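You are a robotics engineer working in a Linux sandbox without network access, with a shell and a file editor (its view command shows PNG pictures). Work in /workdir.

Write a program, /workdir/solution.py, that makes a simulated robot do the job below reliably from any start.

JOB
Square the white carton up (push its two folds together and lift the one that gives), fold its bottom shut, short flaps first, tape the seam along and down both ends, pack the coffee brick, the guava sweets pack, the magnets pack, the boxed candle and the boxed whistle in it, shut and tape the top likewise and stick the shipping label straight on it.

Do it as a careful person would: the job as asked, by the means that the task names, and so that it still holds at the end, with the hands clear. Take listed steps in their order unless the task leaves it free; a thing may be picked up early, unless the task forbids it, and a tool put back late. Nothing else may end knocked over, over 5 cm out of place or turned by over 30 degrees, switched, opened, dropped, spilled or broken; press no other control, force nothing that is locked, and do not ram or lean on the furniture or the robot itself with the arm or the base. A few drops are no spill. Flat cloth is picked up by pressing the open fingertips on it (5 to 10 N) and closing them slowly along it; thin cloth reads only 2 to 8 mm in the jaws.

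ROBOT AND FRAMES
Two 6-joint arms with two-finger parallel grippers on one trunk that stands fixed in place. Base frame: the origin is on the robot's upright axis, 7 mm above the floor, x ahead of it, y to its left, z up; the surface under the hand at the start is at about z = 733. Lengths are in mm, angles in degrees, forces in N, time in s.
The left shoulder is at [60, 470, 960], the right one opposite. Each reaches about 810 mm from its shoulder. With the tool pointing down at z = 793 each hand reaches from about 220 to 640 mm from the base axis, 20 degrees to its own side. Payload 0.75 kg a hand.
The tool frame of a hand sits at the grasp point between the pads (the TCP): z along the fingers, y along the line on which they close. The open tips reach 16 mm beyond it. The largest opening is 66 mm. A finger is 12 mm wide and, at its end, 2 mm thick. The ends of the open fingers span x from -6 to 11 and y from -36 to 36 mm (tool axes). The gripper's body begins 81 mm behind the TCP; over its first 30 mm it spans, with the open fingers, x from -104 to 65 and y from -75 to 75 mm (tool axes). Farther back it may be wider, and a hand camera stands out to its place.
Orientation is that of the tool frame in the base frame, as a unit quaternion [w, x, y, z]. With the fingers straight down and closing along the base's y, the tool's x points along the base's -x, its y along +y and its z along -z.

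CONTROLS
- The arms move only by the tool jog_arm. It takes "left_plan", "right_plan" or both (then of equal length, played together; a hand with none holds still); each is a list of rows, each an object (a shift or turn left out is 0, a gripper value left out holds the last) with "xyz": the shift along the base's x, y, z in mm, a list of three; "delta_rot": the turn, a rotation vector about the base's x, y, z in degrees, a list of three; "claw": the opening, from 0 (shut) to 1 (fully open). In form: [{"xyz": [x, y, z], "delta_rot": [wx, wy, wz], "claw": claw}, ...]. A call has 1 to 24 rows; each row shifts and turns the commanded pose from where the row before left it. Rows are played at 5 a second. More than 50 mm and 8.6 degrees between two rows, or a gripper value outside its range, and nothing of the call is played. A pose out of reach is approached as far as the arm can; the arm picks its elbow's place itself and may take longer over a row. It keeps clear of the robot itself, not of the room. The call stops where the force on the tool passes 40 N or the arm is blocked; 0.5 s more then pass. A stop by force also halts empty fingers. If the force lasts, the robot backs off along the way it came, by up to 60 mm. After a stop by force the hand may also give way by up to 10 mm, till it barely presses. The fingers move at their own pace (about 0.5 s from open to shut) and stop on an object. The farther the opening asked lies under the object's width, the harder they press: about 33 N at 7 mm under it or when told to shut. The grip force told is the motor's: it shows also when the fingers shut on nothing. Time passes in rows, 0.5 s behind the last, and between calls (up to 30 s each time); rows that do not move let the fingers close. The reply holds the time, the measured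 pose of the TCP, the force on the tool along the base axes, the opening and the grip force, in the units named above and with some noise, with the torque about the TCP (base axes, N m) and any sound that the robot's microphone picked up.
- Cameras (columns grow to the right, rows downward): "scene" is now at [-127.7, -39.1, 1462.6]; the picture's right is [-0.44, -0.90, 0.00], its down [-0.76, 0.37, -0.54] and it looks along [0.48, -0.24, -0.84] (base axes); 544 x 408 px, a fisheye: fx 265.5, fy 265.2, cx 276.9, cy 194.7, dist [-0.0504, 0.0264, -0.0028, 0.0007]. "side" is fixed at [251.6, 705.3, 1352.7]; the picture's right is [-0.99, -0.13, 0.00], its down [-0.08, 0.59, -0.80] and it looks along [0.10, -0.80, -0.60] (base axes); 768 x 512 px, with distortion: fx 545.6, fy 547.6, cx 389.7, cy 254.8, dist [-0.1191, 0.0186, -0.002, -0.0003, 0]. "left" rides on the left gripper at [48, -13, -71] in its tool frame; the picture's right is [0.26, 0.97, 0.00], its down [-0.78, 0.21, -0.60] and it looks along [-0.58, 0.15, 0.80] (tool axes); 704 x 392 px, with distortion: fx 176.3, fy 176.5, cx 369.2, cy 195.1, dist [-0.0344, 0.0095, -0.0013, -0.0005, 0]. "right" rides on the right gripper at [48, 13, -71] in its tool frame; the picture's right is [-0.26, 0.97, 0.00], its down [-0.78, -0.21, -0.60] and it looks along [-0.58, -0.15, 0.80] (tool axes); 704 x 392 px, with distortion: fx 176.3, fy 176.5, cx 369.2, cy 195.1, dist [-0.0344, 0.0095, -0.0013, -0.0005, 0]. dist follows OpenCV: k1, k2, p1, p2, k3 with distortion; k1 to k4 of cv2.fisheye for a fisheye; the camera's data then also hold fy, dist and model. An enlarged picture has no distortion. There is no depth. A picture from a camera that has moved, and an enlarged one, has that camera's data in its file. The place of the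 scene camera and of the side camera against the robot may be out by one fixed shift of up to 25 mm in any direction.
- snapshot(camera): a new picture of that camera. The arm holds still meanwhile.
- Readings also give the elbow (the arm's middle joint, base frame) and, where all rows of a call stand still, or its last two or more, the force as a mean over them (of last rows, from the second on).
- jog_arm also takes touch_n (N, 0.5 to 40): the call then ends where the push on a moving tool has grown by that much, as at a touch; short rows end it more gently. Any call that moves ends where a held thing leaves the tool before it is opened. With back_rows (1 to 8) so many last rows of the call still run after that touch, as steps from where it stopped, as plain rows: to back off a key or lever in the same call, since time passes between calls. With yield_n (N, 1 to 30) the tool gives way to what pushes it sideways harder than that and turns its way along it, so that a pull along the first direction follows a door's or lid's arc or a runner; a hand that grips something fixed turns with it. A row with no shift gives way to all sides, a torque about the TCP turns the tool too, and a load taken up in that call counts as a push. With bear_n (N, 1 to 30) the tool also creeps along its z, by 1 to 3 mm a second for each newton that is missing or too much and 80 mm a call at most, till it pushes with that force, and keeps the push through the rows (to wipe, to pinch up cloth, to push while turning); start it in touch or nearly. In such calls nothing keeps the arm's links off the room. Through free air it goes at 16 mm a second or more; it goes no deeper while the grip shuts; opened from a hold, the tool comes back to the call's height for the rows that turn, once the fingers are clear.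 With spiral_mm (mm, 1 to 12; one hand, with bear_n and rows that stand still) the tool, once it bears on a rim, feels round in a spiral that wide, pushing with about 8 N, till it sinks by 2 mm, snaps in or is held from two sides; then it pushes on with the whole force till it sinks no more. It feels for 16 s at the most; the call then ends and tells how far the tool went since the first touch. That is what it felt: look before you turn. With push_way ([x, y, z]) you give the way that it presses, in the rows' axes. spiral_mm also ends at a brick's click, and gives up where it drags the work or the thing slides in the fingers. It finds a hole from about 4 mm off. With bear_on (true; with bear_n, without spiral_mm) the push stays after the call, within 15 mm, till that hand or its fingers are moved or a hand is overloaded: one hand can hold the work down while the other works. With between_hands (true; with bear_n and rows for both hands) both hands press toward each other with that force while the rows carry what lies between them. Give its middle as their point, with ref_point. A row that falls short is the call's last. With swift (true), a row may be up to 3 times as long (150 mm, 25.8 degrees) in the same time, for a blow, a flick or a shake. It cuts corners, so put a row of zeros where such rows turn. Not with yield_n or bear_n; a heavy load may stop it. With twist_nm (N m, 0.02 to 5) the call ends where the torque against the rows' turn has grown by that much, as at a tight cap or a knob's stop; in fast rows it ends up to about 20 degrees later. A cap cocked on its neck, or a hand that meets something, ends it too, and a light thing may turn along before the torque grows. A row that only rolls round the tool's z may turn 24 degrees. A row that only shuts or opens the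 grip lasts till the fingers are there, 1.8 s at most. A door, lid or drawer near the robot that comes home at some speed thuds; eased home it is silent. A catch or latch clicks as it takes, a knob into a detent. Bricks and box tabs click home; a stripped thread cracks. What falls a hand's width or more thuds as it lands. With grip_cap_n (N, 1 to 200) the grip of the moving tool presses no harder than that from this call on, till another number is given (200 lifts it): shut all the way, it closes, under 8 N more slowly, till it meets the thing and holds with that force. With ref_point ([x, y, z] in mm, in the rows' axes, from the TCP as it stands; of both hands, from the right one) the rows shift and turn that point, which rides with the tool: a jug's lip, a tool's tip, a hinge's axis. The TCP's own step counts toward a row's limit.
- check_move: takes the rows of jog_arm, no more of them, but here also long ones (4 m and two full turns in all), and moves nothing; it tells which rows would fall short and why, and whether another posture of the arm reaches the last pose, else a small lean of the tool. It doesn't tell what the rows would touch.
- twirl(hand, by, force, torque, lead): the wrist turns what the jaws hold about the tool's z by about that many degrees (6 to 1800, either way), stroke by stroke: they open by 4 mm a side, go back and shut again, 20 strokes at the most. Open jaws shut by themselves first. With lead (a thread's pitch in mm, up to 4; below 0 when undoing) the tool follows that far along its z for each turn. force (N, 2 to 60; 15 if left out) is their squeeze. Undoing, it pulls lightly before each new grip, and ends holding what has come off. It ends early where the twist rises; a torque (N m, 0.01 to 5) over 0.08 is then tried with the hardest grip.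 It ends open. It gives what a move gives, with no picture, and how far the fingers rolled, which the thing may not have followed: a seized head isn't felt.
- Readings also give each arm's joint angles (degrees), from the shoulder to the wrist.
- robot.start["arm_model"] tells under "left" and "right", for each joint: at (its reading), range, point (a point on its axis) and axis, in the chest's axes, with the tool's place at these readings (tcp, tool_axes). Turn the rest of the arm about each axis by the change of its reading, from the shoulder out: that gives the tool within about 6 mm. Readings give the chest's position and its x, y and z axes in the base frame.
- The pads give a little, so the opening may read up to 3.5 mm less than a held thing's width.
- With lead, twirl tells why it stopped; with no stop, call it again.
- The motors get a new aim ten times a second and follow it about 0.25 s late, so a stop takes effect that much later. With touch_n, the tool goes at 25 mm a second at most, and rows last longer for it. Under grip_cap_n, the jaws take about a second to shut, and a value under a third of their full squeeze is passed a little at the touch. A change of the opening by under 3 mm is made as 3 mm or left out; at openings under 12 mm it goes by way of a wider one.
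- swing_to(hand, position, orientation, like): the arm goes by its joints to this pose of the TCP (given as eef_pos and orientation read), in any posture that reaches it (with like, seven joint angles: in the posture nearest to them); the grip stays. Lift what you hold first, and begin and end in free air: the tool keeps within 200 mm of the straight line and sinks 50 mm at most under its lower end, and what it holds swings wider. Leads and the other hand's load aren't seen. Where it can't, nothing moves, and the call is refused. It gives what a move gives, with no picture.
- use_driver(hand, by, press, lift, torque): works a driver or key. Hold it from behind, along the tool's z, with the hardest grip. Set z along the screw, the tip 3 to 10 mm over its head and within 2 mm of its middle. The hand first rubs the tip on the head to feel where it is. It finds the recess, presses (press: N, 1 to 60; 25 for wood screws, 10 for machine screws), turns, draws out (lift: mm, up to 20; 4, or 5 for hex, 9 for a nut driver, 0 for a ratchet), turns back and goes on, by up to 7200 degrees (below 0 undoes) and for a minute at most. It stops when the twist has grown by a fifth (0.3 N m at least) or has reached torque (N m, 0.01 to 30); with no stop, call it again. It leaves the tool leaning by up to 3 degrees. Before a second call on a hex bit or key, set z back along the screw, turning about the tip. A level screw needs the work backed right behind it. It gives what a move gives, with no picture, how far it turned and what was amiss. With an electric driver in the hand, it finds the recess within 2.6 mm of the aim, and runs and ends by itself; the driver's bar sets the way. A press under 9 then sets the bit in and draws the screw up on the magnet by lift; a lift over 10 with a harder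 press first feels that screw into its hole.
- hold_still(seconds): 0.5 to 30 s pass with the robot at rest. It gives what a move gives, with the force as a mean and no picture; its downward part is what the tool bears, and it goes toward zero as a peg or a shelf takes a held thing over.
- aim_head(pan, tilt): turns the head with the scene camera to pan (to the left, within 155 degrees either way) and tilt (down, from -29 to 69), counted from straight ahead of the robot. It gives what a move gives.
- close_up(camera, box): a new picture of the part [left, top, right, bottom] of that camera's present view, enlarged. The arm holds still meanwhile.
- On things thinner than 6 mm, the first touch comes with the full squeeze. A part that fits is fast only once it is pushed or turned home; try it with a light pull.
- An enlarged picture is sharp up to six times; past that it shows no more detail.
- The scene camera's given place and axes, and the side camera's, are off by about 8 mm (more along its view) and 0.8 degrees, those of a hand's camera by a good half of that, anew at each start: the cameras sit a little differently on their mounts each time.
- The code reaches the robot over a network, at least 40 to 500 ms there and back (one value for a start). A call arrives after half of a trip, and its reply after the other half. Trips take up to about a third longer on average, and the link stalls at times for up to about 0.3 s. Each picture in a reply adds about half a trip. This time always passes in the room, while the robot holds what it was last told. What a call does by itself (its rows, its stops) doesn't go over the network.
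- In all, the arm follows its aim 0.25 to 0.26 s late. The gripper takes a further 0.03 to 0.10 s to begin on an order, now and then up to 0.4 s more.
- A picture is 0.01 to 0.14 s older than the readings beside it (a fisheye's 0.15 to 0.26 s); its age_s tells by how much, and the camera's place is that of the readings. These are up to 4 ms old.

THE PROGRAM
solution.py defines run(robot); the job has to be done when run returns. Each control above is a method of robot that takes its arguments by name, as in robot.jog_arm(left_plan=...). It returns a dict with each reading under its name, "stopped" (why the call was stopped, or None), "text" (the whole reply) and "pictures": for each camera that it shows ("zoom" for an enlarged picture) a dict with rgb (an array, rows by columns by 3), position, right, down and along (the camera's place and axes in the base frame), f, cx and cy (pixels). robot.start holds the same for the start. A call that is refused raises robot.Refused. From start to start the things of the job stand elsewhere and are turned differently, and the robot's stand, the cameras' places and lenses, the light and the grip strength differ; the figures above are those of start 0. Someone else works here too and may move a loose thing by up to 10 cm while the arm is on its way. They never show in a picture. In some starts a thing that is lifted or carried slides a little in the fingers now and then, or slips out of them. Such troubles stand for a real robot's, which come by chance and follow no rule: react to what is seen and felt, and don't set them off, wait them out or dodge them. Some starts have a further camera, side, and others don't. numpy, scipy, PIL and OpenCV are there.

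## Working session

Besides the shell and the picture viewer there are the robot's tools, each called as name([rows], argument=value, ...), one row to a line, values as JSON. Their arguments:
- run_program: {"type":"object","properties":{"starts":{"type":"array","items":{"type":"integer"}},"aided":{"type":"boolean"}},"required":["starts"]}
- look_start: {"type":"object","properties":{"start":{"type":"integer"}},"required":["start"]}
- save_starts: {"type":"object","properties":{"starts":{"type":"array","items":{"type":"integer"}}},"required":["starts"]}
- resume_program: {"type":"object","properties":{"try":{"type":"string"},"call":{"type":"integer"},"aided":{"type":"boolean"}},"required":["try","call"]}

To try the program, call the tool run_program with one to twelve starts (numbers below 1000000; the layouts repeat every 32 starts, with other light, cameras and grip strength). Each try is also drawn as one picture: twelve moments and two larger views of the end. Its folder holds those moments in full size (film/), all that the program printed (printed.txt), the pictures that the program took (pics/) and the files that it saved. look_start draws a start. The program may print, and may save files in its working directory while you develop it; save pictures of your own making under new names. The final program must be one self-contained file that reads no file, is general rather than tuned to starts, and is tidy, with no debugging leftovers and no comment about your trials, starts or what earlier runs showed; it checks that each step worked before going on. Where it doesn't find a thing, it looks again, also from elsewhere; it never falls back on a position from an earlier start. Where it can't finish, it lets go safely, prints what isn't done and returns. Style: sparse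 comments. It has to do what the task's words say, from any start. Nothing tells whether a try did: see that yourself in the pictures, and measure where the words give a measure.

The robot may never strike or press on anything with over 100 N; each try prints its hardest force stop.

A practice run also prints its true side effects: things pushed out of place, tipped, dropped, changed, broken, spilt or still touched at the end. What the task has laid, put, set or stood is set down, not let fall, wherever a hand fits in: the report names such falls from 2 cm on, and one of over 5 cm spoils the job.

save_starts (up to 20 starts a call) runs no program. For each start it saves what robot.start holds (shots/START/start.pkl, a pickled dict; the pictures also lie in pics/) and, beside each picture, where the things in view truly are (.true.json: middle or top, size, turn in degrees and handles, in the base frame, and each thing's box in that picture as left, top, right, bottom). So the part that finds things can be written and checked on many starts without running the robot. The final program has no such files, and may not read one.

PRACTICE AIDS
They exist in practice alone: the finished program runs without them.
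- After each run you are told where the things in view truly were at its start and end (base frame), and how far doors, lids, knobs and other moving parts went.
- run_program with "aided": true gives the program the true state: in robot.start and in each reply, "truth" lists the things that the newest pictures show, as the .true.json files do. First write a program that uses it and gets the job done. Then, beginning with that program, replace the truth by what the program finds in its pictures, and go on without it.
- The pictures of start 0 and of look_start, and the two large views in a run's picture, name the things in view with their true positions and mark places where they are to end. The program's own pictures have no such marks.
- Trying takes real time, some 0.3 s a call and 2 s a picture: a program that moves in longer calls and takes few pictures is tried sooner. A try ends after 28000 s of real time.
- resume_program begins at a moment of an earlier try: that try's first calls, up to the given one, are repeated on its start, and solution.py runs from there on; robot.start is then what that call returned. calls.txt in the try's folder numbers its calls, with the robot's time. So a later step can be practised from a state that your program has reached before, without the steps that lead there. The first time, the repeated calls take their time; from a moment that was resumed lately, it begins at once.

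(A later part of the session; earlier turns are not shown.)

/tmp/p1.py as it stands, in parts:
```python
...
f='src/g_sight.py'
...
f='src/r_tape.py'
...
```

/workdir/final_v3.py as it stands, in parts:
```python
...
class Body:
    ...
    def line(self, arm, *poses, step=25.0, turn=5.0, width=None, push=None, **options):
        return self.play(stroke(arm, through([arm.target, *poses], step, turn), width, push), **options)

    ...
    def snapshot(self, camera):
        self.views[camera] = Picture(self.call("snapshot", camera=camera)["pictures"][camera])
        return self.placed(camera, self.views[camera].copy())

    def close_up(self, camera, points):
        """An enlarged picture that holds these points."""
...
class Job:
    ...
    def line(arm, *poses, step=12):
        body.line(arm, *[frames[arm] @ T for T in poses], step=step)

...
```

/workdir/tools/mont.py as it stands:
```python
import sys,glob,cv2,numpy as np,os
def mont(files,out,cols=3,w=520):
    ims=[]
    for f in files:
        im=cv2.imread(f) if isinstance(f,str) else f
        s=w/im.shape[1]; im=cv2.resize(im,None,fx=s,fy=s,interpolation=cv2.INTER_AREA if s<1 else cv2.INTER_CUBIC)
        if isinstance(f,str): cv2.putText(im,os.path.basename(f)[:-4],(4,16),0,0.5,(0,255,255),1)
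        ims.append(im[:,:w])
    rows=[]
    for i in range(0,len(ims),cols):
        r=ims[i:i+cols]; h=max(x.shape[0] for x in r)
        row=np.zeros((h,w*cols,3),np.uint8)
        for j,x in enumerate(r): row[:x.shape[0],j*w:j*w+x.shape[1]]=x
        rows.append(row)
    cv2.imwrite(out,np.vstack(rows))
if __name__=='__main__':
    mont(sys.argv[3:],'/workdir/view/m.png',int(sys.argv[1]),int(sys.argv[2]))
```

View /workdir/view/ends.png

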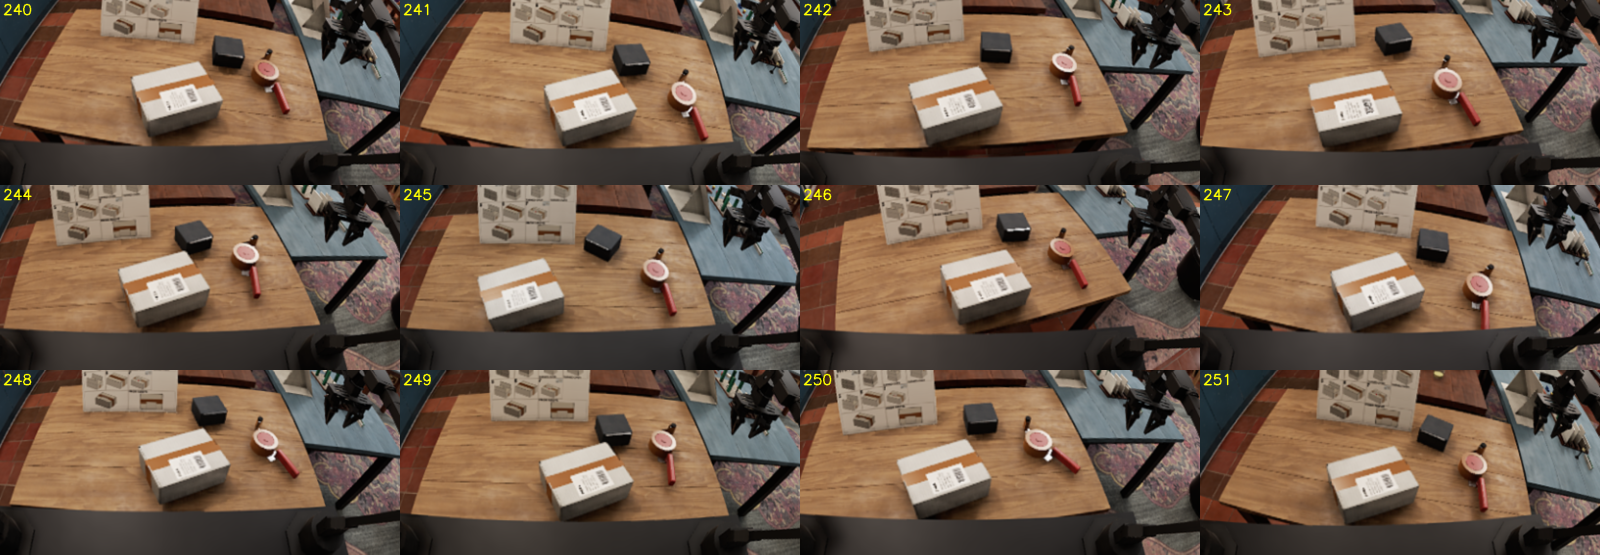

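View /workdir/view/tape.png

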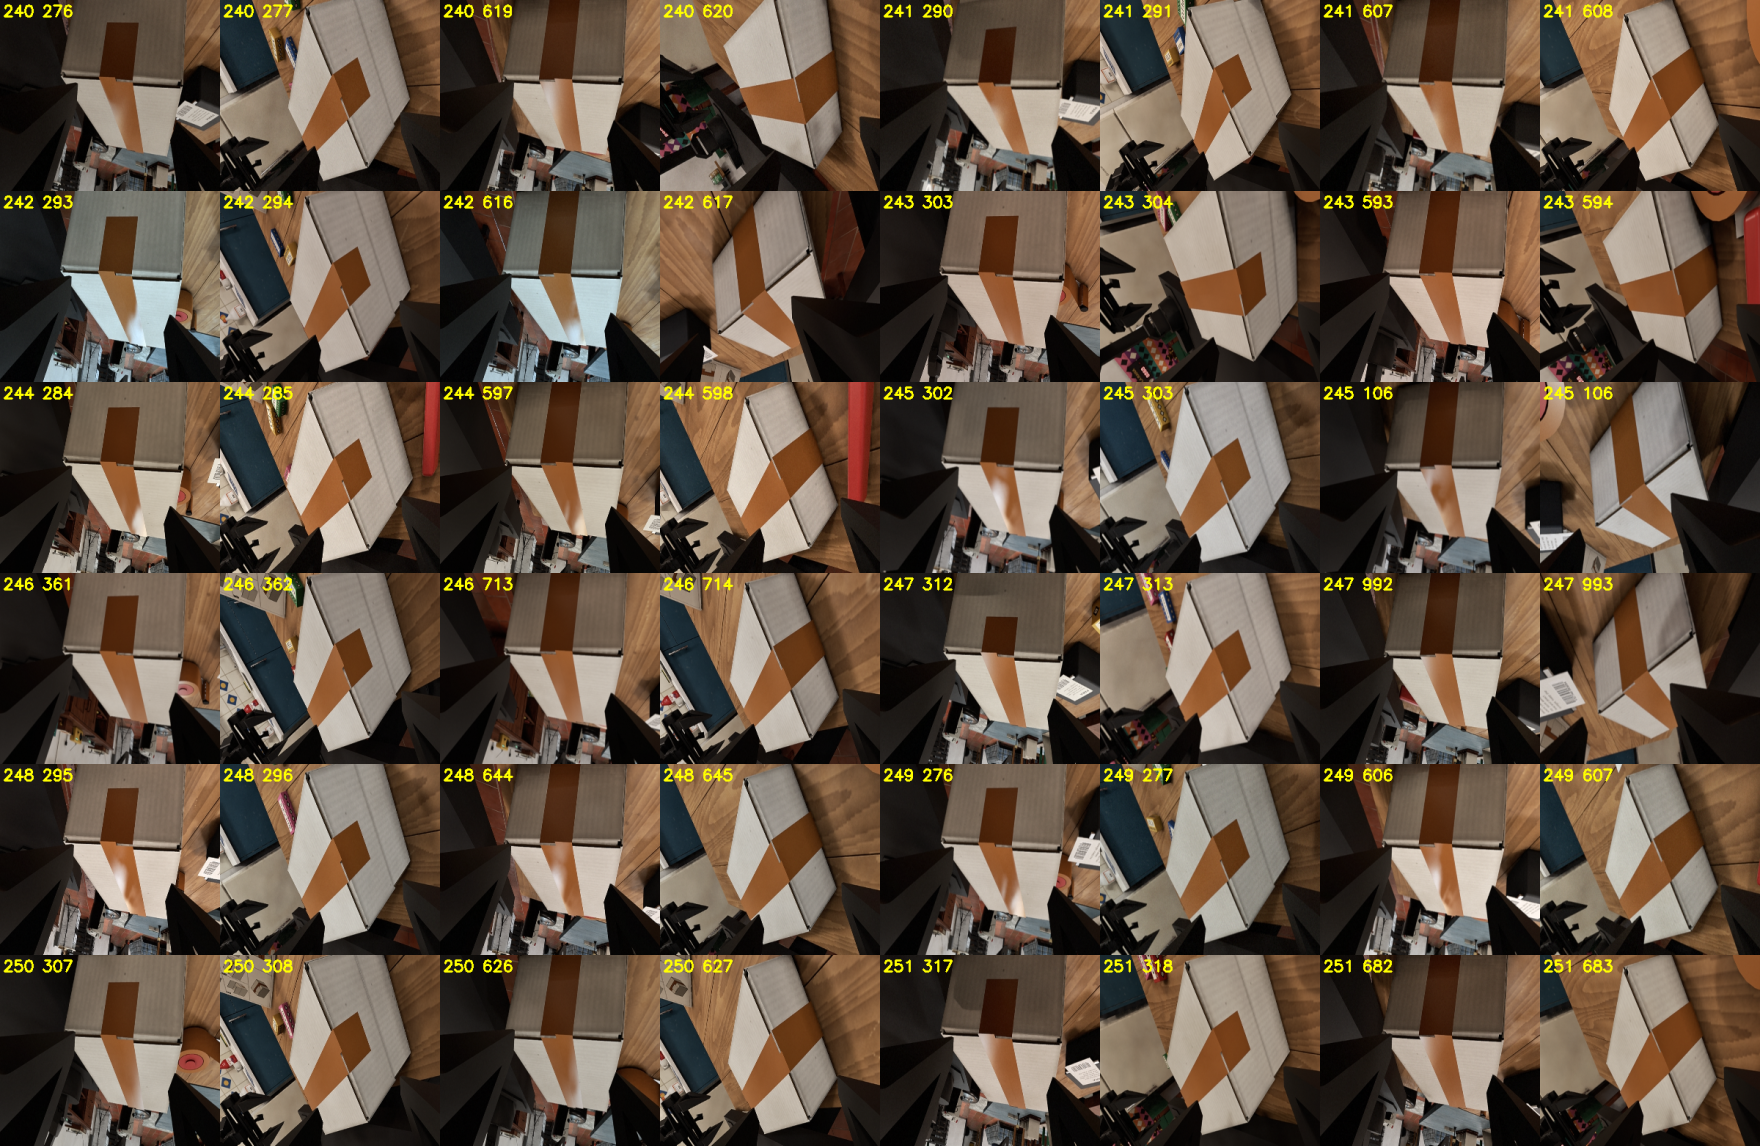

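```bash
cd /workdir; A=runs/139_start245/pics; B=runs/139_start247/pics; M=$(ls runs/139_start248/pics/*_zoom.png | awk -F/ '{split($NF,a,"_"); if (a[1]>=470 && a[1]<=500) print}' | head -1); python3 tools/mont.py 6 270 $A/664_zoom.png $A/665_zoom.png $A/666_zoom.png $A/774_zoom.png $A/775_zoom.png $A/776_zoom.png $A/903_zoom.png $A/904_zoom.png $A/905_zoom.png $A/1066_zoom.png $A/1067_zoom.png $A/1068_zoom.png $B/501_zoom.png $B/502_zoom.png $M
```

```text
(no output)
```

View /workdir/view/m.png

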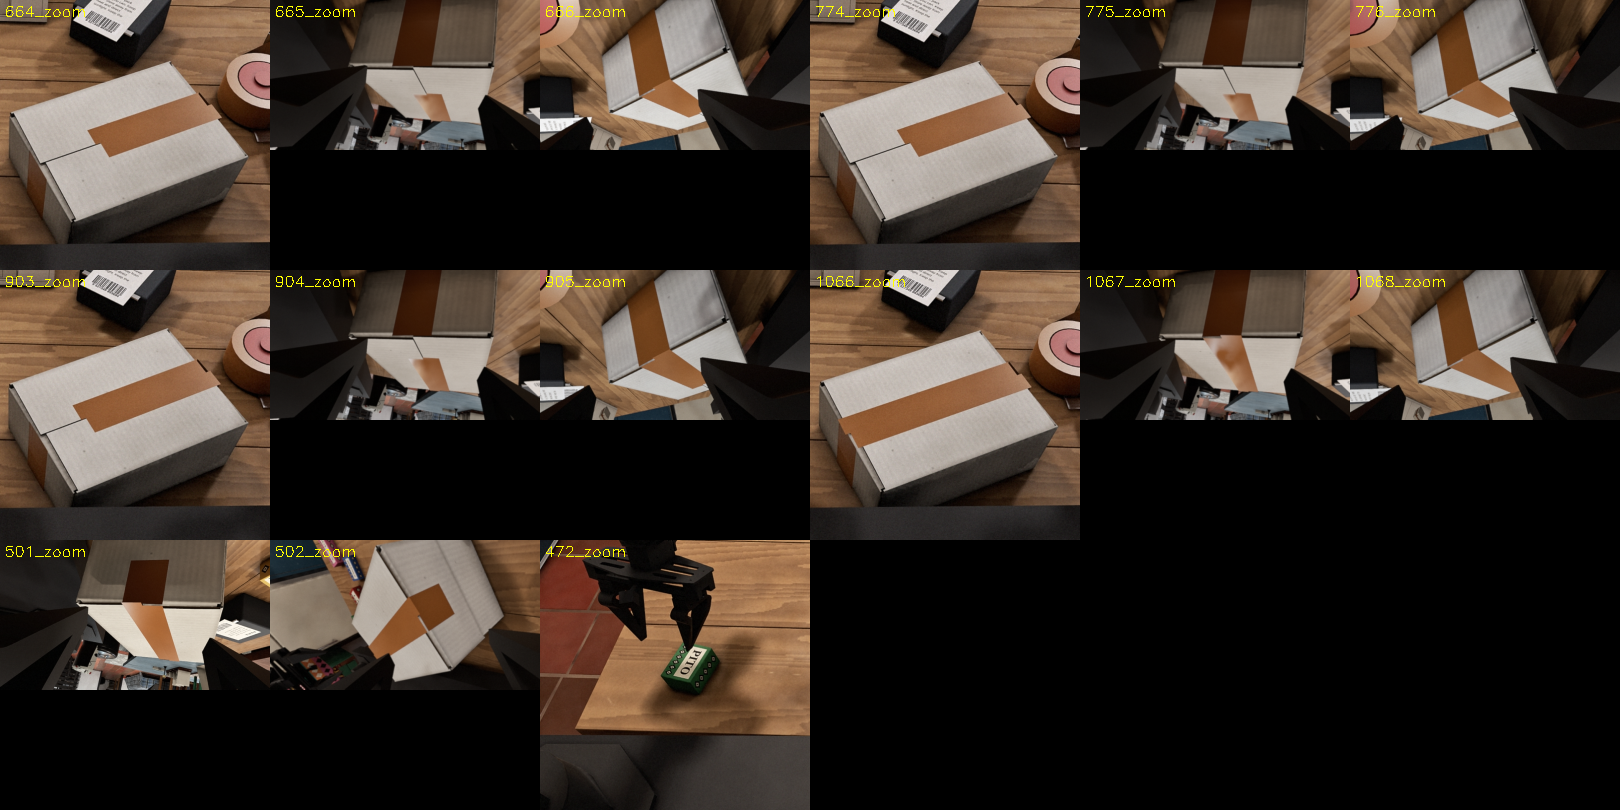

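```bash
cd /workdir && sed -n 222,254p src/r_tape.py; grep -n "def pushing" -A8 src/*.py | cut -d- -f3-; python3 - <<'EOF'
import glob
d='runs/139_start245'
pics=sorted(int(f.split('/')[-1].split('_')[0]) for f in glob.glob(d+'/pics/*.png')); pics=[p for p in pics if p>0]
calls=[l.split() for l in open(d+'/calls.txt')]; shots=[c for c in calls if c[-1] in('snapshot','close_up')]
m={int(c[0]):p for c,p in zip(shots,pics)}; end=[c for c,p in m.items() if p==665][0]
print(len(pics),len(shots),'; '.join(f"{c[0]} {c[1]} {c[-1][:3]}{m.get(int(c[0]),'')}" for c in calls[end-42:end-10]))
EOF
ls runs/139_start248/pics/*_zoom.png | sed 's#.*/##' | awk -F_ '$1>495 && $1<530' | tr '\n' ' '
```

```text
    log("SLID", ii(place_of(job.carton) - job.places["work"]), burden(0, 0))
    if job.upper.min() < 75:
        raise Failed("a flap stands open beside the hand")
    if burden(0, margin=0) == np.inf:
        raise Failed("the tape gun does not reach along the seam")


def lay_tape(job):
    body, (left, right) = job.body, job.body.arms
    lid, grip, wall = moved_to(job.lid, job.places["work"]), DEEP_GRIP, HALF_LENGTH + BOARD / 2 + ROLLER_RADIUS

    def at(x, z, lean):
        return lid @ pose([x, 0, z], ry(lean) @ axes(Y, -X)) @ pose(-ROLLER) @ grip

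    def roll(*places, push=None, step=4):
        push = push and pushing(lid[:3, :3] @ vec(push[0], 0, push[1]), apply(inv(grip), ROLLER))
        heard = body.line(right, *[at(*place) for place in places], step=step, push=push, learn=False)
        trace_gun(job, grip)
        return heard

    def corner(head, pitch, turn, z=0):
        return job.lid @ fingertip([100, -62, z], pointing(head, pitch, turn))

    def sight():
        """Under a load the handle rocks about its length, so that turn is not made up for."""
        body.settle(right, tries=3)
        with suppress(Failed):
            seen = job.see_held_gun(right, grip)
            return pose(ROLLER, rx(1 - offset(DEEP_GRIP, seen)[3])) @ pose(-ROLLER) @ seen
        return grip

    course = [(-wall - 50, 90, -15), (-wall - 15, -55, -20), (-wall, 25, 0), (100, 12, 10), (wall + 12, 22, 40), (wall + 6, -12, 50)]
    job.fly((right, [at(*place) for place in course], None))
src/b_arm.py:169:def pushing(force, point=(0, 0, TIP)):
    return np.r_[force, point]


class Body:
    """The robot with its two arms and its cameras."""

    def __init__(self, robot):
        self.robot = robot
244 244 567 1159.3 jog; 568 1160.7 jog; 569 1161.0 clo625; 570 1163.1 jog; 571 1167.1 jog; 572 1168.9 jog; 573 1174.7 jog; 574 1176.4 jog; 575 1177.6 jog; 576 1178.7 jog; 577 1179.9 jog; 578 1180.2 clo634; 579 1182.3 jog; 580 1183.9 jog; 581 1187.9 jog; 582 1189.7 jog; 583 1194.3 jog; 584 1196.3 jog; 585 1197.7 jog; 586 1203.3 jog; 587 1205.9 jog; 588 1211.4 jog; 589 1213.8 jog; 590 1215.9 jog; 591 1219.7 jog; 592 1220.8 jog; 593 1224.2 jog; 594 1228.6 jog; 595 1230.3 jog; 596 1236.3 jog; 597 1241.9 jog; 598 1242.8 jog
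498_zoom.png 504_zoom.png 506_zoom.png 509_zoom.png 515_zoom.png 522_zoom.png 529_zoom.png 
```

```bash
cd /workdir; cat > solution.py <<'EOF'
def run(robot):
    s = robot.start
    print({k: s[k] for k in s if k.startswith("right") or k in ("stopped", "left_force", "left_eef_pos")})
    print([line for line in s["text"].split("\n") if not line.startswith(("left", "right", "chest", "time", "head"))][:4])
    robot.close_up(camera="scene", box=[200, 130, 400, 290])
    robot.snapshot(camera="left")
    robot.snapshot(camera="right")
EOF
```

```text
(no output)
```

resume_program(try="139_start245", call=586)

```text
start 245: the program ran to its end; ended at 1204 s after 3 calls; force stops 0; side effects: order carton front top is still touched; order gun is still touched; picture: runs/140_start245/film.png
truly, at the start (base frame, mm): white carton middle [391.0, 68.0, 733.0], turned -98.0 degrees; coffee brick middle [323.0, 245.0, 749.0], turned 175.0 degrees; white carton inside top [347.0, 75.0, 819.0], turned -98.0 degrees; guava sweets pack middle [274.0, 395.0, 746.0], turned -53.0 degrees; magnets pack middle [401.0, 388.0, 743.0], turned 34.0 degrees; boxed candle middle [526.0, 245.0, 750.0], turned 12.0 degrees; boxed whistle middle [583.0, 33.0, 748.0], turned -5.0 degrees; shipping label middle [589.0, -177.0, 806.0], turned -127.0 degrees; red tape gun middle [417.0, -395.0, 760.0], turned 2.0 degrees; white carton left wall middle [396.0, 103.0, 739.0], turned to 2.0 degrees (shut 90.0, open 0.0); white carton left bottom flap middle [307.0, 116.0, 739.0], turned to 0.0 degrees (shut 90.0, open 0.0); white carton left top flap middle [485.0, 89.0, 739.0], turned to 0.0 degrees (shut 90.0, open 0.0); white carton front bottom flap middle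 [298.0, 82.0, 733.0], turned to 0.0 degrees (shut 90.0, open 0.0)
truly, at the end (base frame, mm): white carton middle [409.0, -125.0, 783.0], turned -68.0 degrees; coffee brick middle [348.0, -86.0, 756.0], turned 116.0 degrees; white carton inside top [329.0, -157.0, 739.0], turned -68.0 degrees; guava sweets pack middle [381.0, -195.0, 753.0], turned 110.0 degrees; magnets pack middle [338.0, -93.0, 786.0], turned -69.0 degrees; boxed candle middle [279.0, -115.0, 757.0], turned -70.0 degrees; boxed whistle middle [310.0, -205.0, 755.0], turned -65.0 degrees; shipping label middle [589.0, -177.0, 806.0], turned -127.0 degrees; white carton left top flap middle [302.0, -86.0, 830.0], turned to 90.0 degrees (shut 90.0, open 0.0); white carton left wall middle [285.0, -47.0, 783.0], turned to 87.7 degrees (shut 90.0, open 0.0); white carton front top flap middle [369.0, -141.0, 834.0], turned to 90.3 degrees (shut 90.0, open 0.0); red tape gun middle [299.0, -94.0, 996.0], turned -76.0 degrees; white carton left bottom flap middle [302.0, -86.0, 736.0], turned to 89.7 degrees (shut 90.0, open 0.0); white carton front bottom flap middle [369.0, -141.0, 733.0], turned to 90.0 degrees (shut 90.0, open 0.0); white carton back top flap middle [290.0, -179.0, 834.0], turned to 90.2 degrees (shut 90.0, open 0.0); white carton back bottom flap middle [290.0, -179.0, 733.0], turned to 90.0 degrees (shut 90.0, open 0.0)
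truly, parts that move: white carton left wall turns from 90 (shut) to 0 (open) degrees: 2 at the start, 2 to 93.5 on the way, 87.7 at the end; white carton left bottom flap turns from 90 (shut) to 0 (open) degrees: 0 at the start, 0 to 93.7 on the way, 89.7 at the end; white carton left top flap turns from 90 (shut) to 0 (open) degrees: 0 at the start, -2.2 to 92.3 on the way, 90 at the end; white carton front bottom flap turns from 90 (shut) to 0 (open) degrees: 0 at the start, -2.6 to 90.3 on the way, 90 at the end; white carton right top flap turns from 90 (shut) to 0 (open) degrees: -0 at the start, -3.4 to 122.2 on the way, 90 at the end; white carton right wall turns from 90 (shut) to 0 (open) degrees: 2 at the start, 2 to 93.5 on the way, 87.7 at the end; white carton back top flap turns from 90 (shut) to 0 (open) degrees: 0 at the start, -0.9 to 90.3 on the way, 90.2 at the end; white carton back wall turns from 90 (shut) to 0 (open) degrees: 178 at the start, 86.5 to 178 on the way, 92.3 at the end
{'stopped': None, 'left_eef_pos': [360.9, -35.6, 859.1], 'left_force': [3.8, -0.3, 22.2], 'right_eef_pos': [339.8, -32.9, 1061.8], 'right_orientation': [0.693, -0.214, 0.684, 0.077], 'right_force': [-0.7, -5.8, -2.4], 'right_wrist_torque': [0.09, -0.02, 0.17], 'right_gripper_width': 11.6, 'right_gripper_force': 31.8, 'right_joint angles': [74.8, 12.7, 0.0, 112.4, 66.4, -57.9, -59.6], 'right_elbow': [93.1, -350.1, 1240.1], "right joints allow a turn about the tool's z of": [230.0, -110.0]}
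['heard: rip, rip']
```

```bash
cd /workdir && cp final_v3.py solution.py && cmp final_v3.py solution.py && echo restored && wc -l solution.py && ls runs | tail -20 && ls runs/140_start245/pics && ls runs/139_start248/pics | tail -30
```

```text
restored
2836 solution.py
135_start128
135_start161
135_start224
136_start128
136_start224
137_start128
138_start238
139_start240
139_start241
139_start242
139_start243
139_start244
139_start245
139_start246
139_start247
139_start248
139_start249
139_start250
139_start251
140_start245
644_zoom.json
644_zoom.png
645_left.json
645_left.png
646_right.json
646_right.png
603_zoom.json
603_zoom.png
611_zoom.json
611_zoom.png
638_zoom.json
638_zoom.png
642_zoom.json
642_zoom.png
643_zoom.json
643_zoom.png
644_zoom.json
644_zoom.png
645_zoom.json
645_zoom.png
650_zoom.json
650_zoom.png
657_zoom.json
657_zoom.png
660_zoom.json
660_zoom.png
661_right.json
661_right.png
668_zoom.json
668_zoom.png
674_zoom.json
674_zoom.png
699_zoom.json
699_zoom.png
700_zoom.json
700_zoom.png
```

```bash
cd /workdir && ls src && cat src/r_tape.py
```

```text
a_geometry.py
b_arm.py
c_camera.py
d_calib.py
e_room.py
f_fit.py
g_sight.py
l_places.py
m_job.py
n_square.py
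o_carry.py
p_flaps.py
r_tape.py
s_pack.py
t_label.py
u_main.py
# ---------------------------------------------------------------- taping

GUN_BOXES = [((-88, -17, 24), (128, 24, 48)), ((66, 0, 29), (176, 128, 58))]
GUN_SPHERES = np.array([(x, -17, 29, 20) for x in range(-140, -20, 22)]
                       + [(36 + 28 * cos(a), 8 + 28 * sin(a), 29, 33) for a in range(0, 360, 60)]
                       + [(141, -52, 15, 16), (141, -52, 43, 16), (110, -40, 29, 32)])
ROLLER = vec(141, -52, 29)
ROLLER_RADIUS = 12.0
DEEP_WIDTH = 19.5  # the fingers are hollow behind their pads


def handle_grip(x, z, slant=0):
    """The tool in the gun's frame (x to the roller, z up from its side plate)."""
    return pose([x, -17, z], ry(-slant) @ rx(180)) @ pose([-3.5, 0, -6.6])


TIP_GRIP, SAGGED_GRIP, DEEP_GRIP = handle_grip(-46, 17), handle_grip(-50, 16, 47), handle_grip(-65, -28)
END_GRIP = fingertip([-120, -17, 36], np.eye(3))


def gun_spheres(*grips):
    return np.vstack([Arm.held] + [np.c_[apply(inv(grip), GUN_SPHERES[:, :3]), GUN_SPHERES[:, 3]] for grip in grips])


def hold_gun(arm, *grips):
    arm.held = gun_spheres(*grips)
    arm.load = (4, apply(inv(grips[0]), [20, -5, 25])) if grips else None


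def way_to_handle(job, grip, height, asides=(0,)):
    """Joints high over a grip, and the poses from there down: ahead of the platform, as the gun needs it, and straight."""
    edge = apply(job.platform[0], job.platform[1] / 2)
    ahead = max(0, edge[0] + 135 - grip[0, 3])

    def way(lean, aside):
        stations = (1.7, ahead, height), (1.2, ahead, 60), (1, ahead, 0), (1, 0, 0), (1.2, 0, 60)
        return [shifted(grip @ pose(R=rx(lean * k)), vec(x, aside, z)) for k, x, z in stations]

    choice, q = easiest(job.body.right, way, [(12, -12, 18, -18), asides], carton_boxes(job.carton, job.upper, job.lower), 50, enough=4)
    return q, *way(*choice)


def gun_distance(job, T):
    return norm(offset(T, job.gun_home) * [1, 1, 1, 2, 2, 2]) + 10 * acos(T[2, 2])


def gun_rests(job):
    """Free places for the tape gun that are nearer to how it lay at first than it is now, the nearest first."""
    corners, boxes = np.vstack([solid.pieces[:, 0] for solid in GUN_SOLIDS]), job.room("tape gun")[1:]
    spots = [job.gun_home[:2, 3], job.gun[:2, 3], *itertools.product(range(360, 600, 70), range(-500, 100, 90))]
    turns = [job.gun_home[:3, :3] @ rz(turn) @ rx(roll) for turn in range(0, 360, 45) for roll in (0, 30, -30, 90, -90)]
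    rests = [pose([*spot, job.table + 5 - (corners @ R[2]).min()], R) for spot in spots for R in turns]
    for T in sorted(rests, key=partial(gun_distance, job)):
        centres = apply(T, GUN_SPHERES[:, :3])
        free = gaps(centres, GUN_SPHERES[:, 3], boxes).min() > 25 and job.inland(centres[6:]).min() > 10
        if (free or T is rests[0]) and gun_distance(job, T) < 0.8 * gun_distance(job, job.gun):
            yield T


def right_gun(job):
    """Takes a fallen tape gun by whichever faces of its handle a hand gets at, and lays it down in a better way."""
    body, boxes = job.body, job.room("tape gun")

    def grip(x, roll, slant, turn, lean=0):
        return pose([x, -17, 29], rx(roll + lean) @ ry(slant) @ rz(turn) @ rx(180)) @ pose([-3.5, 0, 0])

    def way(gun, *hold):
        T = gun @ grip(*hold)
        return [backed(T, 70), T, shifted(T, 170 * Z)]

    def plans():
        choices = (-60, -85), range(0, 360, 90), (0, -25, 25, -50, 50), (0, 180), (0, -15, 15)
        roll_box = job.gun @ pose(GUN_BOXES[1][0]), vec(*GUN_BOXES[1][1])
        lifts = sorted(((np.abs(hold) @ [0.05, 0, 0.1, 0, 0.2] - min(score, 6), arm, hold, q) for arm in body.arms
                        for score, hold, q in ranked(arm, partial(way, job.gun), choices, boxes + [roll_box], 56) if score > -3), key=lambda lift: lift[0])
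        for rest in gun_rests(job):
            for _, arm, hold, q in lifts[:40]:
                if any(score > -3 and q[4] * there[4] > 0 for score, _, there in ranked(arm, partial(way, rest, *hold[:4]), [], boxes, 44)):
                    yield rest, arm, hold, q
        raise Failed("no hand gets at the fallen tape gun")

    rest, arm, hold, q = next(plans())
    log("plan gun", arm.name, hold, ii(offset(job.gun_home, job.gun)), ii(offset(job.gun_home, rest)))
    job.park(body.other(arm))
    job.fly((arm, q, 56))
    before, at, over = way(job.see_gun(arm), *hold)
    body.line(arm, before, backed(at, 35), step=15)
    body.settle(arm)
    body.line(arm, at, step=6, learn=False)
    body.grip(arm, 0, grip_cap_n=200)
    if not 15 < arm.width < 40:
        raise Failed("the tape gun's handle is not in the fingers")
    T, job.gun = grip(*hold[:4]), None
    arm.held = gun_spheres(T, T @ pose(R=ry(-47 * cos(hold[1] + hold[3]))))
    body.line(arm, over, step=10, learn=False)
    before, at, over = way(rest, *hold[:4])
    job.fly((arm, [over, at, before], None))
    with suppress(Failed):  # it may meet the table early
        body.line(arm, shifted(at, 35 * Z), step=7, learn=False)
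        body.line(arm, shifted(at, 4 * Z), step=3, learn=False)
    body.play(Stroke(arm, [arm.aim] * 8, np.linspace(arm.width - 4, 46, 8)), learn=False)
    arm.held, job.gun = Arm.held, rest
    body.line(arm, before)


def ready_gun(job, within):
    left_at, now = job.gun, job.see_gun(anywhere=True)
    if left_at is not None and gun_distance(job, left_at) < 35 and job.lies_flat(now):
        job.gun_home = now @ inv(left_at) @ job.gun_home  # it belongs where someone else may have put it since
    for _ in range(5):
        if gun_distance(job, job.gun) < within:
            return
        right_gun(job)
        job.park()
        job.see_gun(*job.body.arms, anywhere=True)
        job.see_carton(anywhere=True)
    raise Failed("the tape gun does not lie where it was")


def pick_gun(job):
    body, right = job.body, job.body.right
    right.bends = (-1,)
    job.fly((right, way_to_handle(job, job.gun @ TIP_GRIP, 230)[0], 50))
    _, high, low, clear, grip, over = way_to_handle(job, job.see_gun(right) @ TIP_GRIP, 230)
    body.line(right, over)
    body.line(right, shifted(grip, 12 * Z), step=12)
    body.settle(right)
    body.grip(right, 32)
    body.approach(right, grip, step=5)
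    body.settle(right, within=6, tries=2)
    body.grip(right, 0, grip_cap_n=200)
    if not 17 < right.width < 36:
        raise Failed("the tape gun's handle is not in the fingers")
    hold_gun(right, SAGGED_GRIP, handle_grip(-48, 16, 24), TIP_GRIP)
    body.line(right, clear, low, high, step=12)


def pass_gun(job):
    """The fingertips alone let the gun twist, so the left hand holds it while the right takes it deeper."""
    body, (left, right) = job.body, job.body.arms
    gun = upright = pose([290, min(job.carton[1, 3], -130) + 275, 1110], pointing(97, 0)) @ inv(DEEP_GRIP)
    job.fly((left, [backed(gun @ END_GRIP, 110), gun @ END_GRIP], OPENING), (right, [gun @ TIP_GRIP @ pose(R=ry(-11))], None))
    body.grip(right, 0, grip_cap_n=13)
    body.grip(right, 0, grip_cap_n=200)
    hold_gun(right, TIP_GRIP)
    body.line(right, gun @ TIP_GRIP)
    body.settle(left, right)
    gun = right.pose @ inv(job.see_held_gun(right, TIP_GRIP, (0, 20, 40, -20)))
    body.line(left, backed(gun @ END_GRIP, 45), gun @ END_GRIP, step=15)
    body.settle(left)
    body.grip(left, 0, grip_cap_n=200)
    if not 17 < left.width < 28:
        raise Failed("the left hand did not get the tape gun")
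    hold_gun(left, END_GRIP)
    hold_gun(right)
    body.play(Stroke(left, [left.aim] * 3), Stroke(right, [right.aim] * 3, 55))
    if gun[2, 0] > -cos(10):
        body.line(left, upright @ END_GRIP, step=8)


def take_gun_deep(job):
    body, (left, right) = job.body, job.body.arms
    for further in (0, 2, 4):
        gun = left.pose @ inv(job.see_held_gun(left, END_GRIP, (0, 15, -15)))
        way = [gun @ handle_grip(-73 - further, z) for z in (90, 10, -28)]  # past a post on the gun's side plate
        if norm(offset(right.pose, way[1])) > 60:
            job.fly((right, way, 50))
        body.line(right, *way[1:], step=8, width=42)
        body.settle(right, within=2.5, tries=2)
        body.grip(right, 28)
        body.line(right, gun @ DEEP_GRIP, step=5, learn=False)
        body.grip(right, 0, grip_cap_n=200)
        log("deep", right.width, ii(right.force))
        if 9 < right.width < 14 + further:
            break
        body.grip(right, 42)
    else:
        raise Failed("the right hand did not get the tape gun back")
    hold_gun(left)
    hold_gun(right, DEEP_GRIP)
    body.play(Stroke(left, [left.aim] * 3, OPENING), Stroke(right, [right.aim] * 3))
    body.line(left, backed(left.target, 105))


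def press_seam(job, course):
    """The open left hand comes down astride the seam, and slides the carton till the right hand can follow a course over its lid."""
    body, (left, right) = job.body, job.body.arms

    def burden(away, margin=7):
        path = right.track(through([right.target] + [shifted(job.lid, away) @ shifted(T, margin * X) for T in course]))
        return np.inf if path is None else max(right.burden(path[-1]), SAFE_BURDEN)

    def cost(away):
        room = min(distance_between(box, taping_area(job, place_of(job.carton) + away)) for box in job.fixtures())
        beyond_left = left.track(between(left.target, shifted(left.target, away + 30 * Z))) is None
        return burden(away) + max(10 - room, 0) / 20 + beyond_left + norm(away) / 400

    def at(z):
        between_edges = FLAP / 2 * (sin(job.upper[3]) - sin(job.upper[1]))
        return job.lid @ fingertip([60, between_edges * (z > 0), z], pointing(180, pitch))

    for pitch in (58, 52, 46, 40):
        if entry(left, [at(100), at(0)]) is not None:
            break
    job.fly((left, [at(95), at(0)], OPENING))
    job.see_carton()
    body.line(left, at(80))
    body.settle(left)
    body.line(left, at(25), step=8, learn=False)
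    body.line(left, at(0), step=6, push=pushing(-12 * Z))
    job.upper = np.full(4, 89.0 + sealed(job.upper))
    away = (job.places["work"] - place_of(job.carton)) * [1, 1, 0]
    away *= norm(away) > 25
    for _ in range(4):
        away = min((away - by * job.lid[:3, 0] for by in range(0, 90, 8)), key=cost)
        if norm(away) < 3:
            break
        start = left.pose
        body.line(left, shifted(left.target, away), step=6, push=pushing(4 * unit(away) - 12 * Z))
        job.carton, away = shifted(job.carton, (left.pose - start)[:3, 3]), 0 * away
    job.see_carton(left, by=fit_flaps)
    log("SLID", ii(place_of(job.carton) - job.places["work"]), burden(0, 0))
    if job.upper.min() < 75:
        raise Failed("a flap stands open beside the hand")
    if burden(0, margin=0) == np.inf:
        raise Failed("the tape gun does not reach along the seam")


def lay_tape(job):
    body, (left, right) = job.body, job.body.arms
    lid, grip, wall = moved_to(job.lid, job.places["work"]), DEEP_GRIP, HALF_LENGTH + BOARD / 2 + ROLLER_RADIUS

    def at(x, z, lean):
        return lid @ pose([x, 0, z], ry(lean) @ axes(Y, -X)) @ pose(-ROLLER) @ grip

    def roll(*places, push=None, step=4):
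        push = push and pushing(lid[:3, :3] @ vec(push[0], 0, push[1]), apply(inv(grip), ROLLER))
        heard = body.line(right, *[at(*place) for place in places], step=step, push=push, learn=False)
        trace_gun(job, grip)
        return heard

    def corner(head, pitch, turn, z=0):
        return job.lid @ fingertip([100, -62, z], pointing(head, pitch, turn))

    def sight():
        """Under a load the handle rocks about its length, so that turn is not made up for."""
        body.settle(right, tries=3)
        with suppress(Failed):
            seen = job.see_held_gun(right, grip)
            return pose(ROLLER, rx(1 - offset(DEEP_GRIP, seen)[3])) @ pose(-ROLLER) @ seen
        return grip

    course = [(-wall - 50, 90, -15), (-wall - 15, -55, -20), (-wall, 25, 0), (100, 12, 10), (wall + 12, 22, 40), (wall + 6, -12, 50)]
    job.fly((right, [at(*place) for place in course], None))
    press_seam(job, [inv(lid) @ at(*place) for place in course])
    lid = job.lid
    roll((-wall - 35, 40, -20), (-wall - 25, -55, -20), step=15)
    for force in (7, 9, 12):
        grip = sight()
        roll((-wall - 2, -55, -20))
        if "rip" in roll(*[(-wall + 8, -55, -20)] * 4, (-wall + 8, -22, -20), push=(force, 0)):
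            break
        roll((-wall - 25, -22, -20), (-wall - 25, -55, -20), step=8)
    else:
        raise Failed("the tape does not stick to the carton")
    on_the_way = roll((-wall + 8, -8, -20), push=(force, 0))
    on_the_way += roll((-wall - 4, 0, -20), (-wall - 2, 28, -10), (-106, 26, 5), step=6)
    grip = sight()
    roll((-106, 12, 5), step=3)
    for force in 7, 10, 13:
        roll(*[(-106, 12, 5)] * 3, push=(0, -force))
        if right.force[2] > 3:
            break
    on_the_way += roll((-35, 12, 5), push=(0, -force), step=5)
    body.line(left, shifted(left.target, lid[:3, :3] @ vec(40, 0, 50)))
    sweep = right.track(through([right.target] + [at(*place) for place in course[3:]], 40, 14))
    choice, q = easiest(left, lambda *c: [corner(*c, 30), corner(*c)], [(100, 115, 130, 145), (20, 35), (-40, 0)],
                        job.room("carton"), 0, [arm_spheres(right, q, 20) for q in sweep],
                        carton_boxes(job.carton, job.upper, job.lower))
    job.fly((left, q, 0))
    body.line(left, corner(*choice), step=6, learn=False)
    body.play(stroke(left, [corner(*choice)] * 2, push=pushing(-12 * Z)))
    on_the_way += roll((100, 12, 10), (120, 12, 20), push=(0, -force), step=7)
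    lid = lid @ pose(-5 * Y)  # on this wall the gun twists toward the robot
    roll((120, 22, 20), *course[4:], step=6)
    heard, x = "", wall
    while heard.count("rip") < 2 and "snap" not in heard and x > wall - 20:  # no harder than it takes, or the gun twists off the seam
        rips = heard.count("rip")
        heard += roll((x, -12, 50), (x, -18 - 24 * rips, 50), push=(-4, 0), step=3)
        x -= 3 if heard.count("rip") == rips else 2
    for lean, force in (50, 3), (38, 4), (28, 5), (28, 9), (18, 9):
        if "snap" not in heard:
            heard += roll((x, -42, lean), push=(-force, 0))
    roll((wall + 25, -42, 30), (wall + 25, 70, 10), step=10)
    body.line(left, corner(*choice, 40))
    if "snap" in on_the_way:
        raise Failed("the tape tore")


def return_gun(job):
    body, right = job.body, job.body.right
    if body.left.load:
        take_gun_deep(job)
    if not right.load:
        return
    grip = job.gun_home @ DEEP_GRIP
    q, high, low, clear, down, over = way_to_handle(job, shifted(grip, (job.table + TIP + 4 - grip[2, 3]) * Z), 200, (0, -12, -24))
    hold_gun(right, DEEP_GRIP, handle_grip(-65, -28, 25) if right.width < DEEP_WIDTH else SAGGED_GRIP)
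    job.fly((right, q, None))
    body.line(right, low, shifted(clear, 20 * Z), step=9)
    hold_gun(right)
    job.gun, right.bends = shifted(job.gun_home, (down - grip)[1, 3] * Y), Arm.bends
    with suppress(Failed):  # it may meet the table early
        body.line(right, clear, down, step=4, learn=False)
    body.play(Stroke(right, [right.aim] * 16, np.repeat([13, 16, 19, 22, 25, 28, 36, 44], 2)), learn=False)
    body.line(right, over, high)
    job.see_gun(anywhere=True)


def face_ends(job):
    def facing(arm, roll, aside):
        return [job.lid @ pose(HALF_LENGTH * arm.side * X, rz(aside)) @ pose([108 * arm.side, 0, 80], pointing(90 + 90 * arm.side, 50, roll))]

    choices = (0, 90, 180, -90), (0, 25, -25)
    job.fly(*[(a, easiest(a, partial(facing, a), choices, job.room(), OPENING)[1], OPENING) for a in job.body.arms])


def seam_is_taped(job):
    """Even where it glares, tape is browner than the board beside it."""
    job.see_carton()
    pictures = [job.look(camera, "tape", apply(job.lid, box_corners([290, 130, 120]))) for camera in CAMERAS]
    stretches = [((x, 0, 1), (x + 14, 0, 1)) for x in np.linspace(-114, 100, 12)]
    stretches += [((x, 0, z), (x, 0, z - 18)) for x in (-HALF_LENGTH - 4, HALF_LENGTH + 4) for z in (-12, -32)]

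    def contrast(picture, stretch):
        points = apply(job.lid, np.linspace(*stretch, 6)[:, None] + np.outer([-10, 10, -44, 44], rz(-job.skew) @ Y))
        red, _, blue = np.float32(picture.sample(points)).T
        brown = np.median((red - blue) / (red + blue + 20), 1)
        return (brown[:2].mean() - brown[2:].mean()) * (picture.hidden(points + 8 * Z).mean() < 0.3)

    trace_tape(job, pictures, [[contrast(picture, stretch) for stretch in stretches] for picture in pictures])
    covered = [max(contrast(picture, stretch) for picture in pictures) > 0.15 for stretch in stretches]
    if all(covered[:-4]):
        job.upper = np.full(4, 90.0)
    return all(covered)
```

```bash
cd /workdir && cat tools/mont.py | head -30; python3 tools/mont.py 2 700 runs/140_start245/pics/644_zoom.png runs/140_start245/pics/645_left.png runs/140_start245/pics/646_right.png && cp view/m.png view/m245.png; ls runs/139_start248/pics | grep png | sed -n '/^4[5-9]/p;/^50/p' | tr '\n' ' '
```

```text
import sys,glob,cv2,numpy as np,os
def mont(files,out,cols=3,w=520):
    ims=[]
    for f in files:
        im=cv2.imread(f) if isinstance(f,str) else f
        s=w/im.shape[1]; im=cv2.resize(im,None,fx=s,fy=s,interpolation=cv2.INTER_AREA if s<1 else cv2.INTER_CUBIC)
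        if isinstance(f,str): cv2.putText(im,os.path.basename(f)[:-4],(4,16),0,0.5,(0,255,255),1)
        ims.append(im[:,:w])
    rows=[]
    for i in range(0,len(ims),cols):
        r=ims[i:i+cols]; h=max(x.shape[0] for x in r)
        row=np.zeros((h,w*cols,3),np.uint8)
        for j,x in enumerate(r): row[:x.shape[0],j*w:j*w+x.shape[1]]=x
        rows.append(row)
    cv2.imwrite(out,np.vstack(rows))
if __name__=='__main__':
    mont(sys.argv[3:],'/workdir/view/m.png',int(sys.argv[1]),int(sys.argv[2]))
451_zoom.png 452_left.png 463_zoom.png 464_left.png 469_zoom.png 470_left.png 472_zoom.png 473_left.png 479_zoom.png 480_left.png 484_zoom.png 487_zoom.png 488_left.png 494_zoom.png 495_zoom.png 498_zoom.png 504_zoom.png 506_zoom.png 509_zoom.png 
```

View /workdir/view/m245.png

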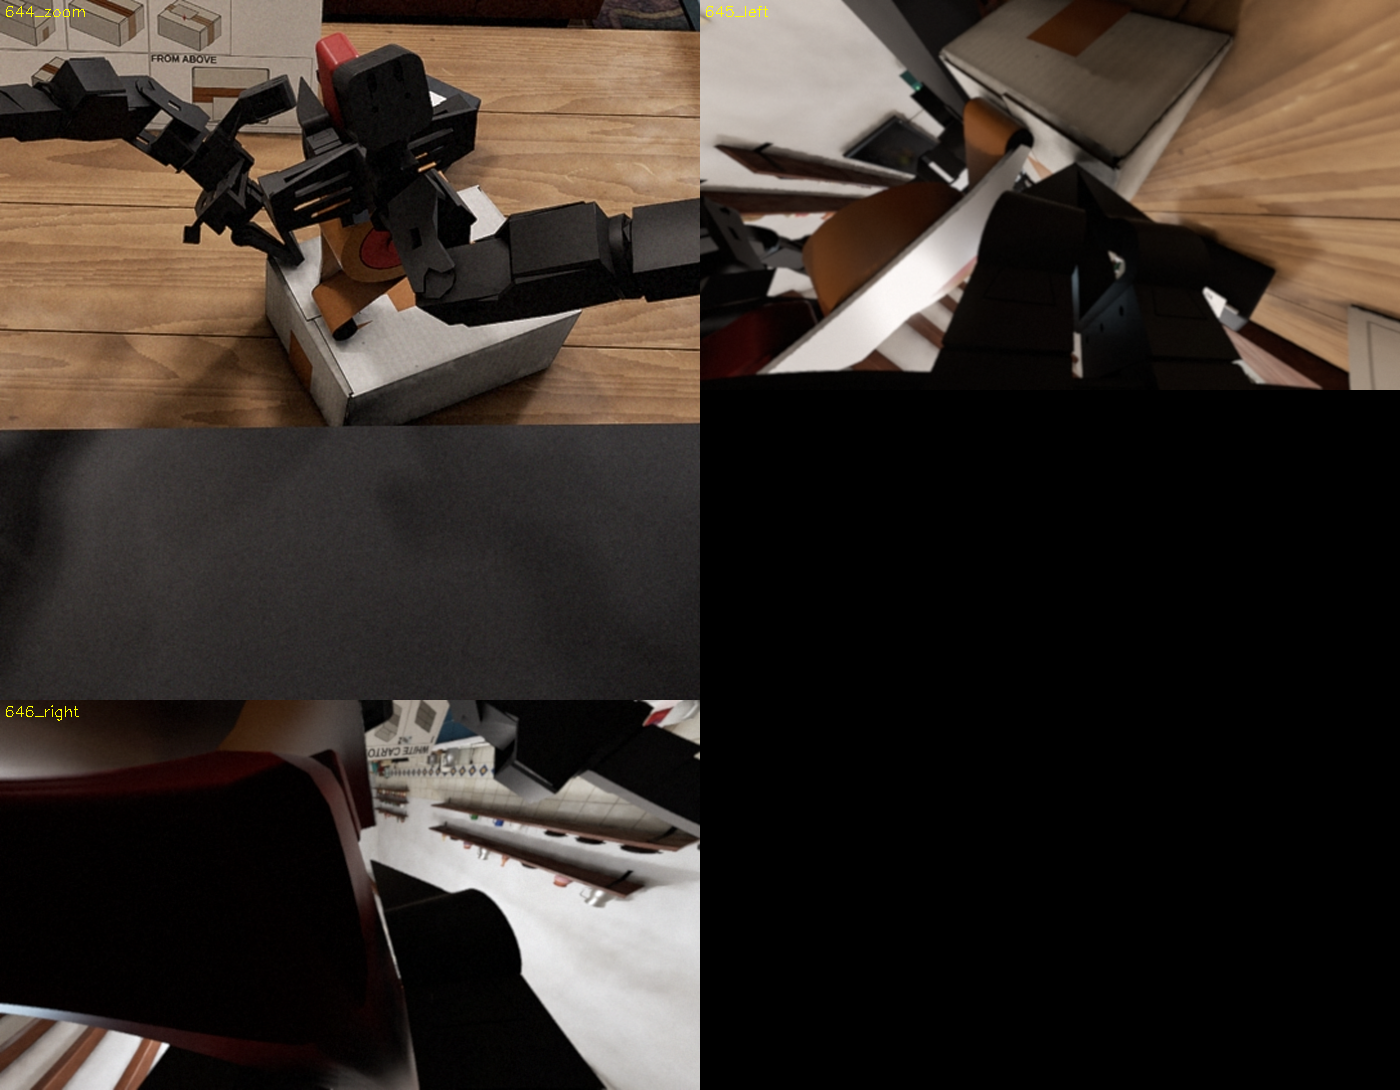

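```bash
cd /workdir && sed -n '570,600p' runs/139_start245/calls.txt | cut -c1-220; cat runs/140_start245/printed.txt | cut -c1-600 | head -30; python3 - <<'E'
import cv2
im=cv2.imread('runs/140_start245/pics/644_zoom.png'); print(im.shape)
h,w=im.shape[:2]
c=im[int(h*.22):int(h*.62),int(w*.3):int(w*.85)]
cv2.imwrite('view/c245.png',cv2.resize(c,None,fx=1100/c.shape[1],fy=1100/c.shape[1],interpolation=cv2.INTER_CUBIC))
E
python3 tools/mont.py 2 640 runs/139_start248/pics/{484,495,498,504}_zoom.png
```

```text
570 1163.1 s jog_arm
571 1167.1 s jog_arm
572 1168.9 s jog_arm
573 1174.7 s jog_arm
574 1176.4 s jog_arm
575 1177.6 s jog_arm
576 1178.7 s jog_arm
577 1179.9 s jog_arm
578 1180.2 s close_up
579 1182.3 s jog_arm
580 1183.9 s jog_arm
581 1187.9 s jog_arm
582 1189.7 s jog_arm
583 1194.3 s jog_arm
584 1196.3 s jog_arm
585 1197.7 s jog_arm
586 1203.3 s jog_arm
587 1205.9 s jog_arm
588 1211.4 s jog_arm
589 1213.8 s jog_arm
590 1215.9 s jog_arm
591 1219.7 s jog_arm
592 1220.8 s jog_arm
593 1224.2 s jog_arm
594 1228.6 s jog_arm
595 1230.3 s jog_arm
596 1236.3 s jog_arm
597 1241.9 s jog_arm
598 1242.8 s jog_arm
599 1248.1 s jog_arm
600 1250.5 s jog_arm
{'stopped': None, 'left_eef_pos': [360.9, -35.6, 859.1], 'left_force': [3.8, -0.3, 22.2], 'right_eef_pos': [339.8, -32.9, 1061.8], 'right_orientation': [0.693, -0.214, 0.684, 0.077], 'right_force': [-0.7, -5.8, -2.4], 'right_wrist_torque': [0.09, -0.02, 0.17], 'right_gripper_width': 11.6, 'right_gripper_force': 31.8, 'right_joint angles': [74.8, 12.7, 0.0, 112.4, 66.4, -57.9, -59.6], 'right_elbow': [93.1, -350.1, 1240.1], "right joints allow a turn about the tool's z of": [230.0, -110.0]}
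['heard: rip, rip']
(544, 544, 3)
```

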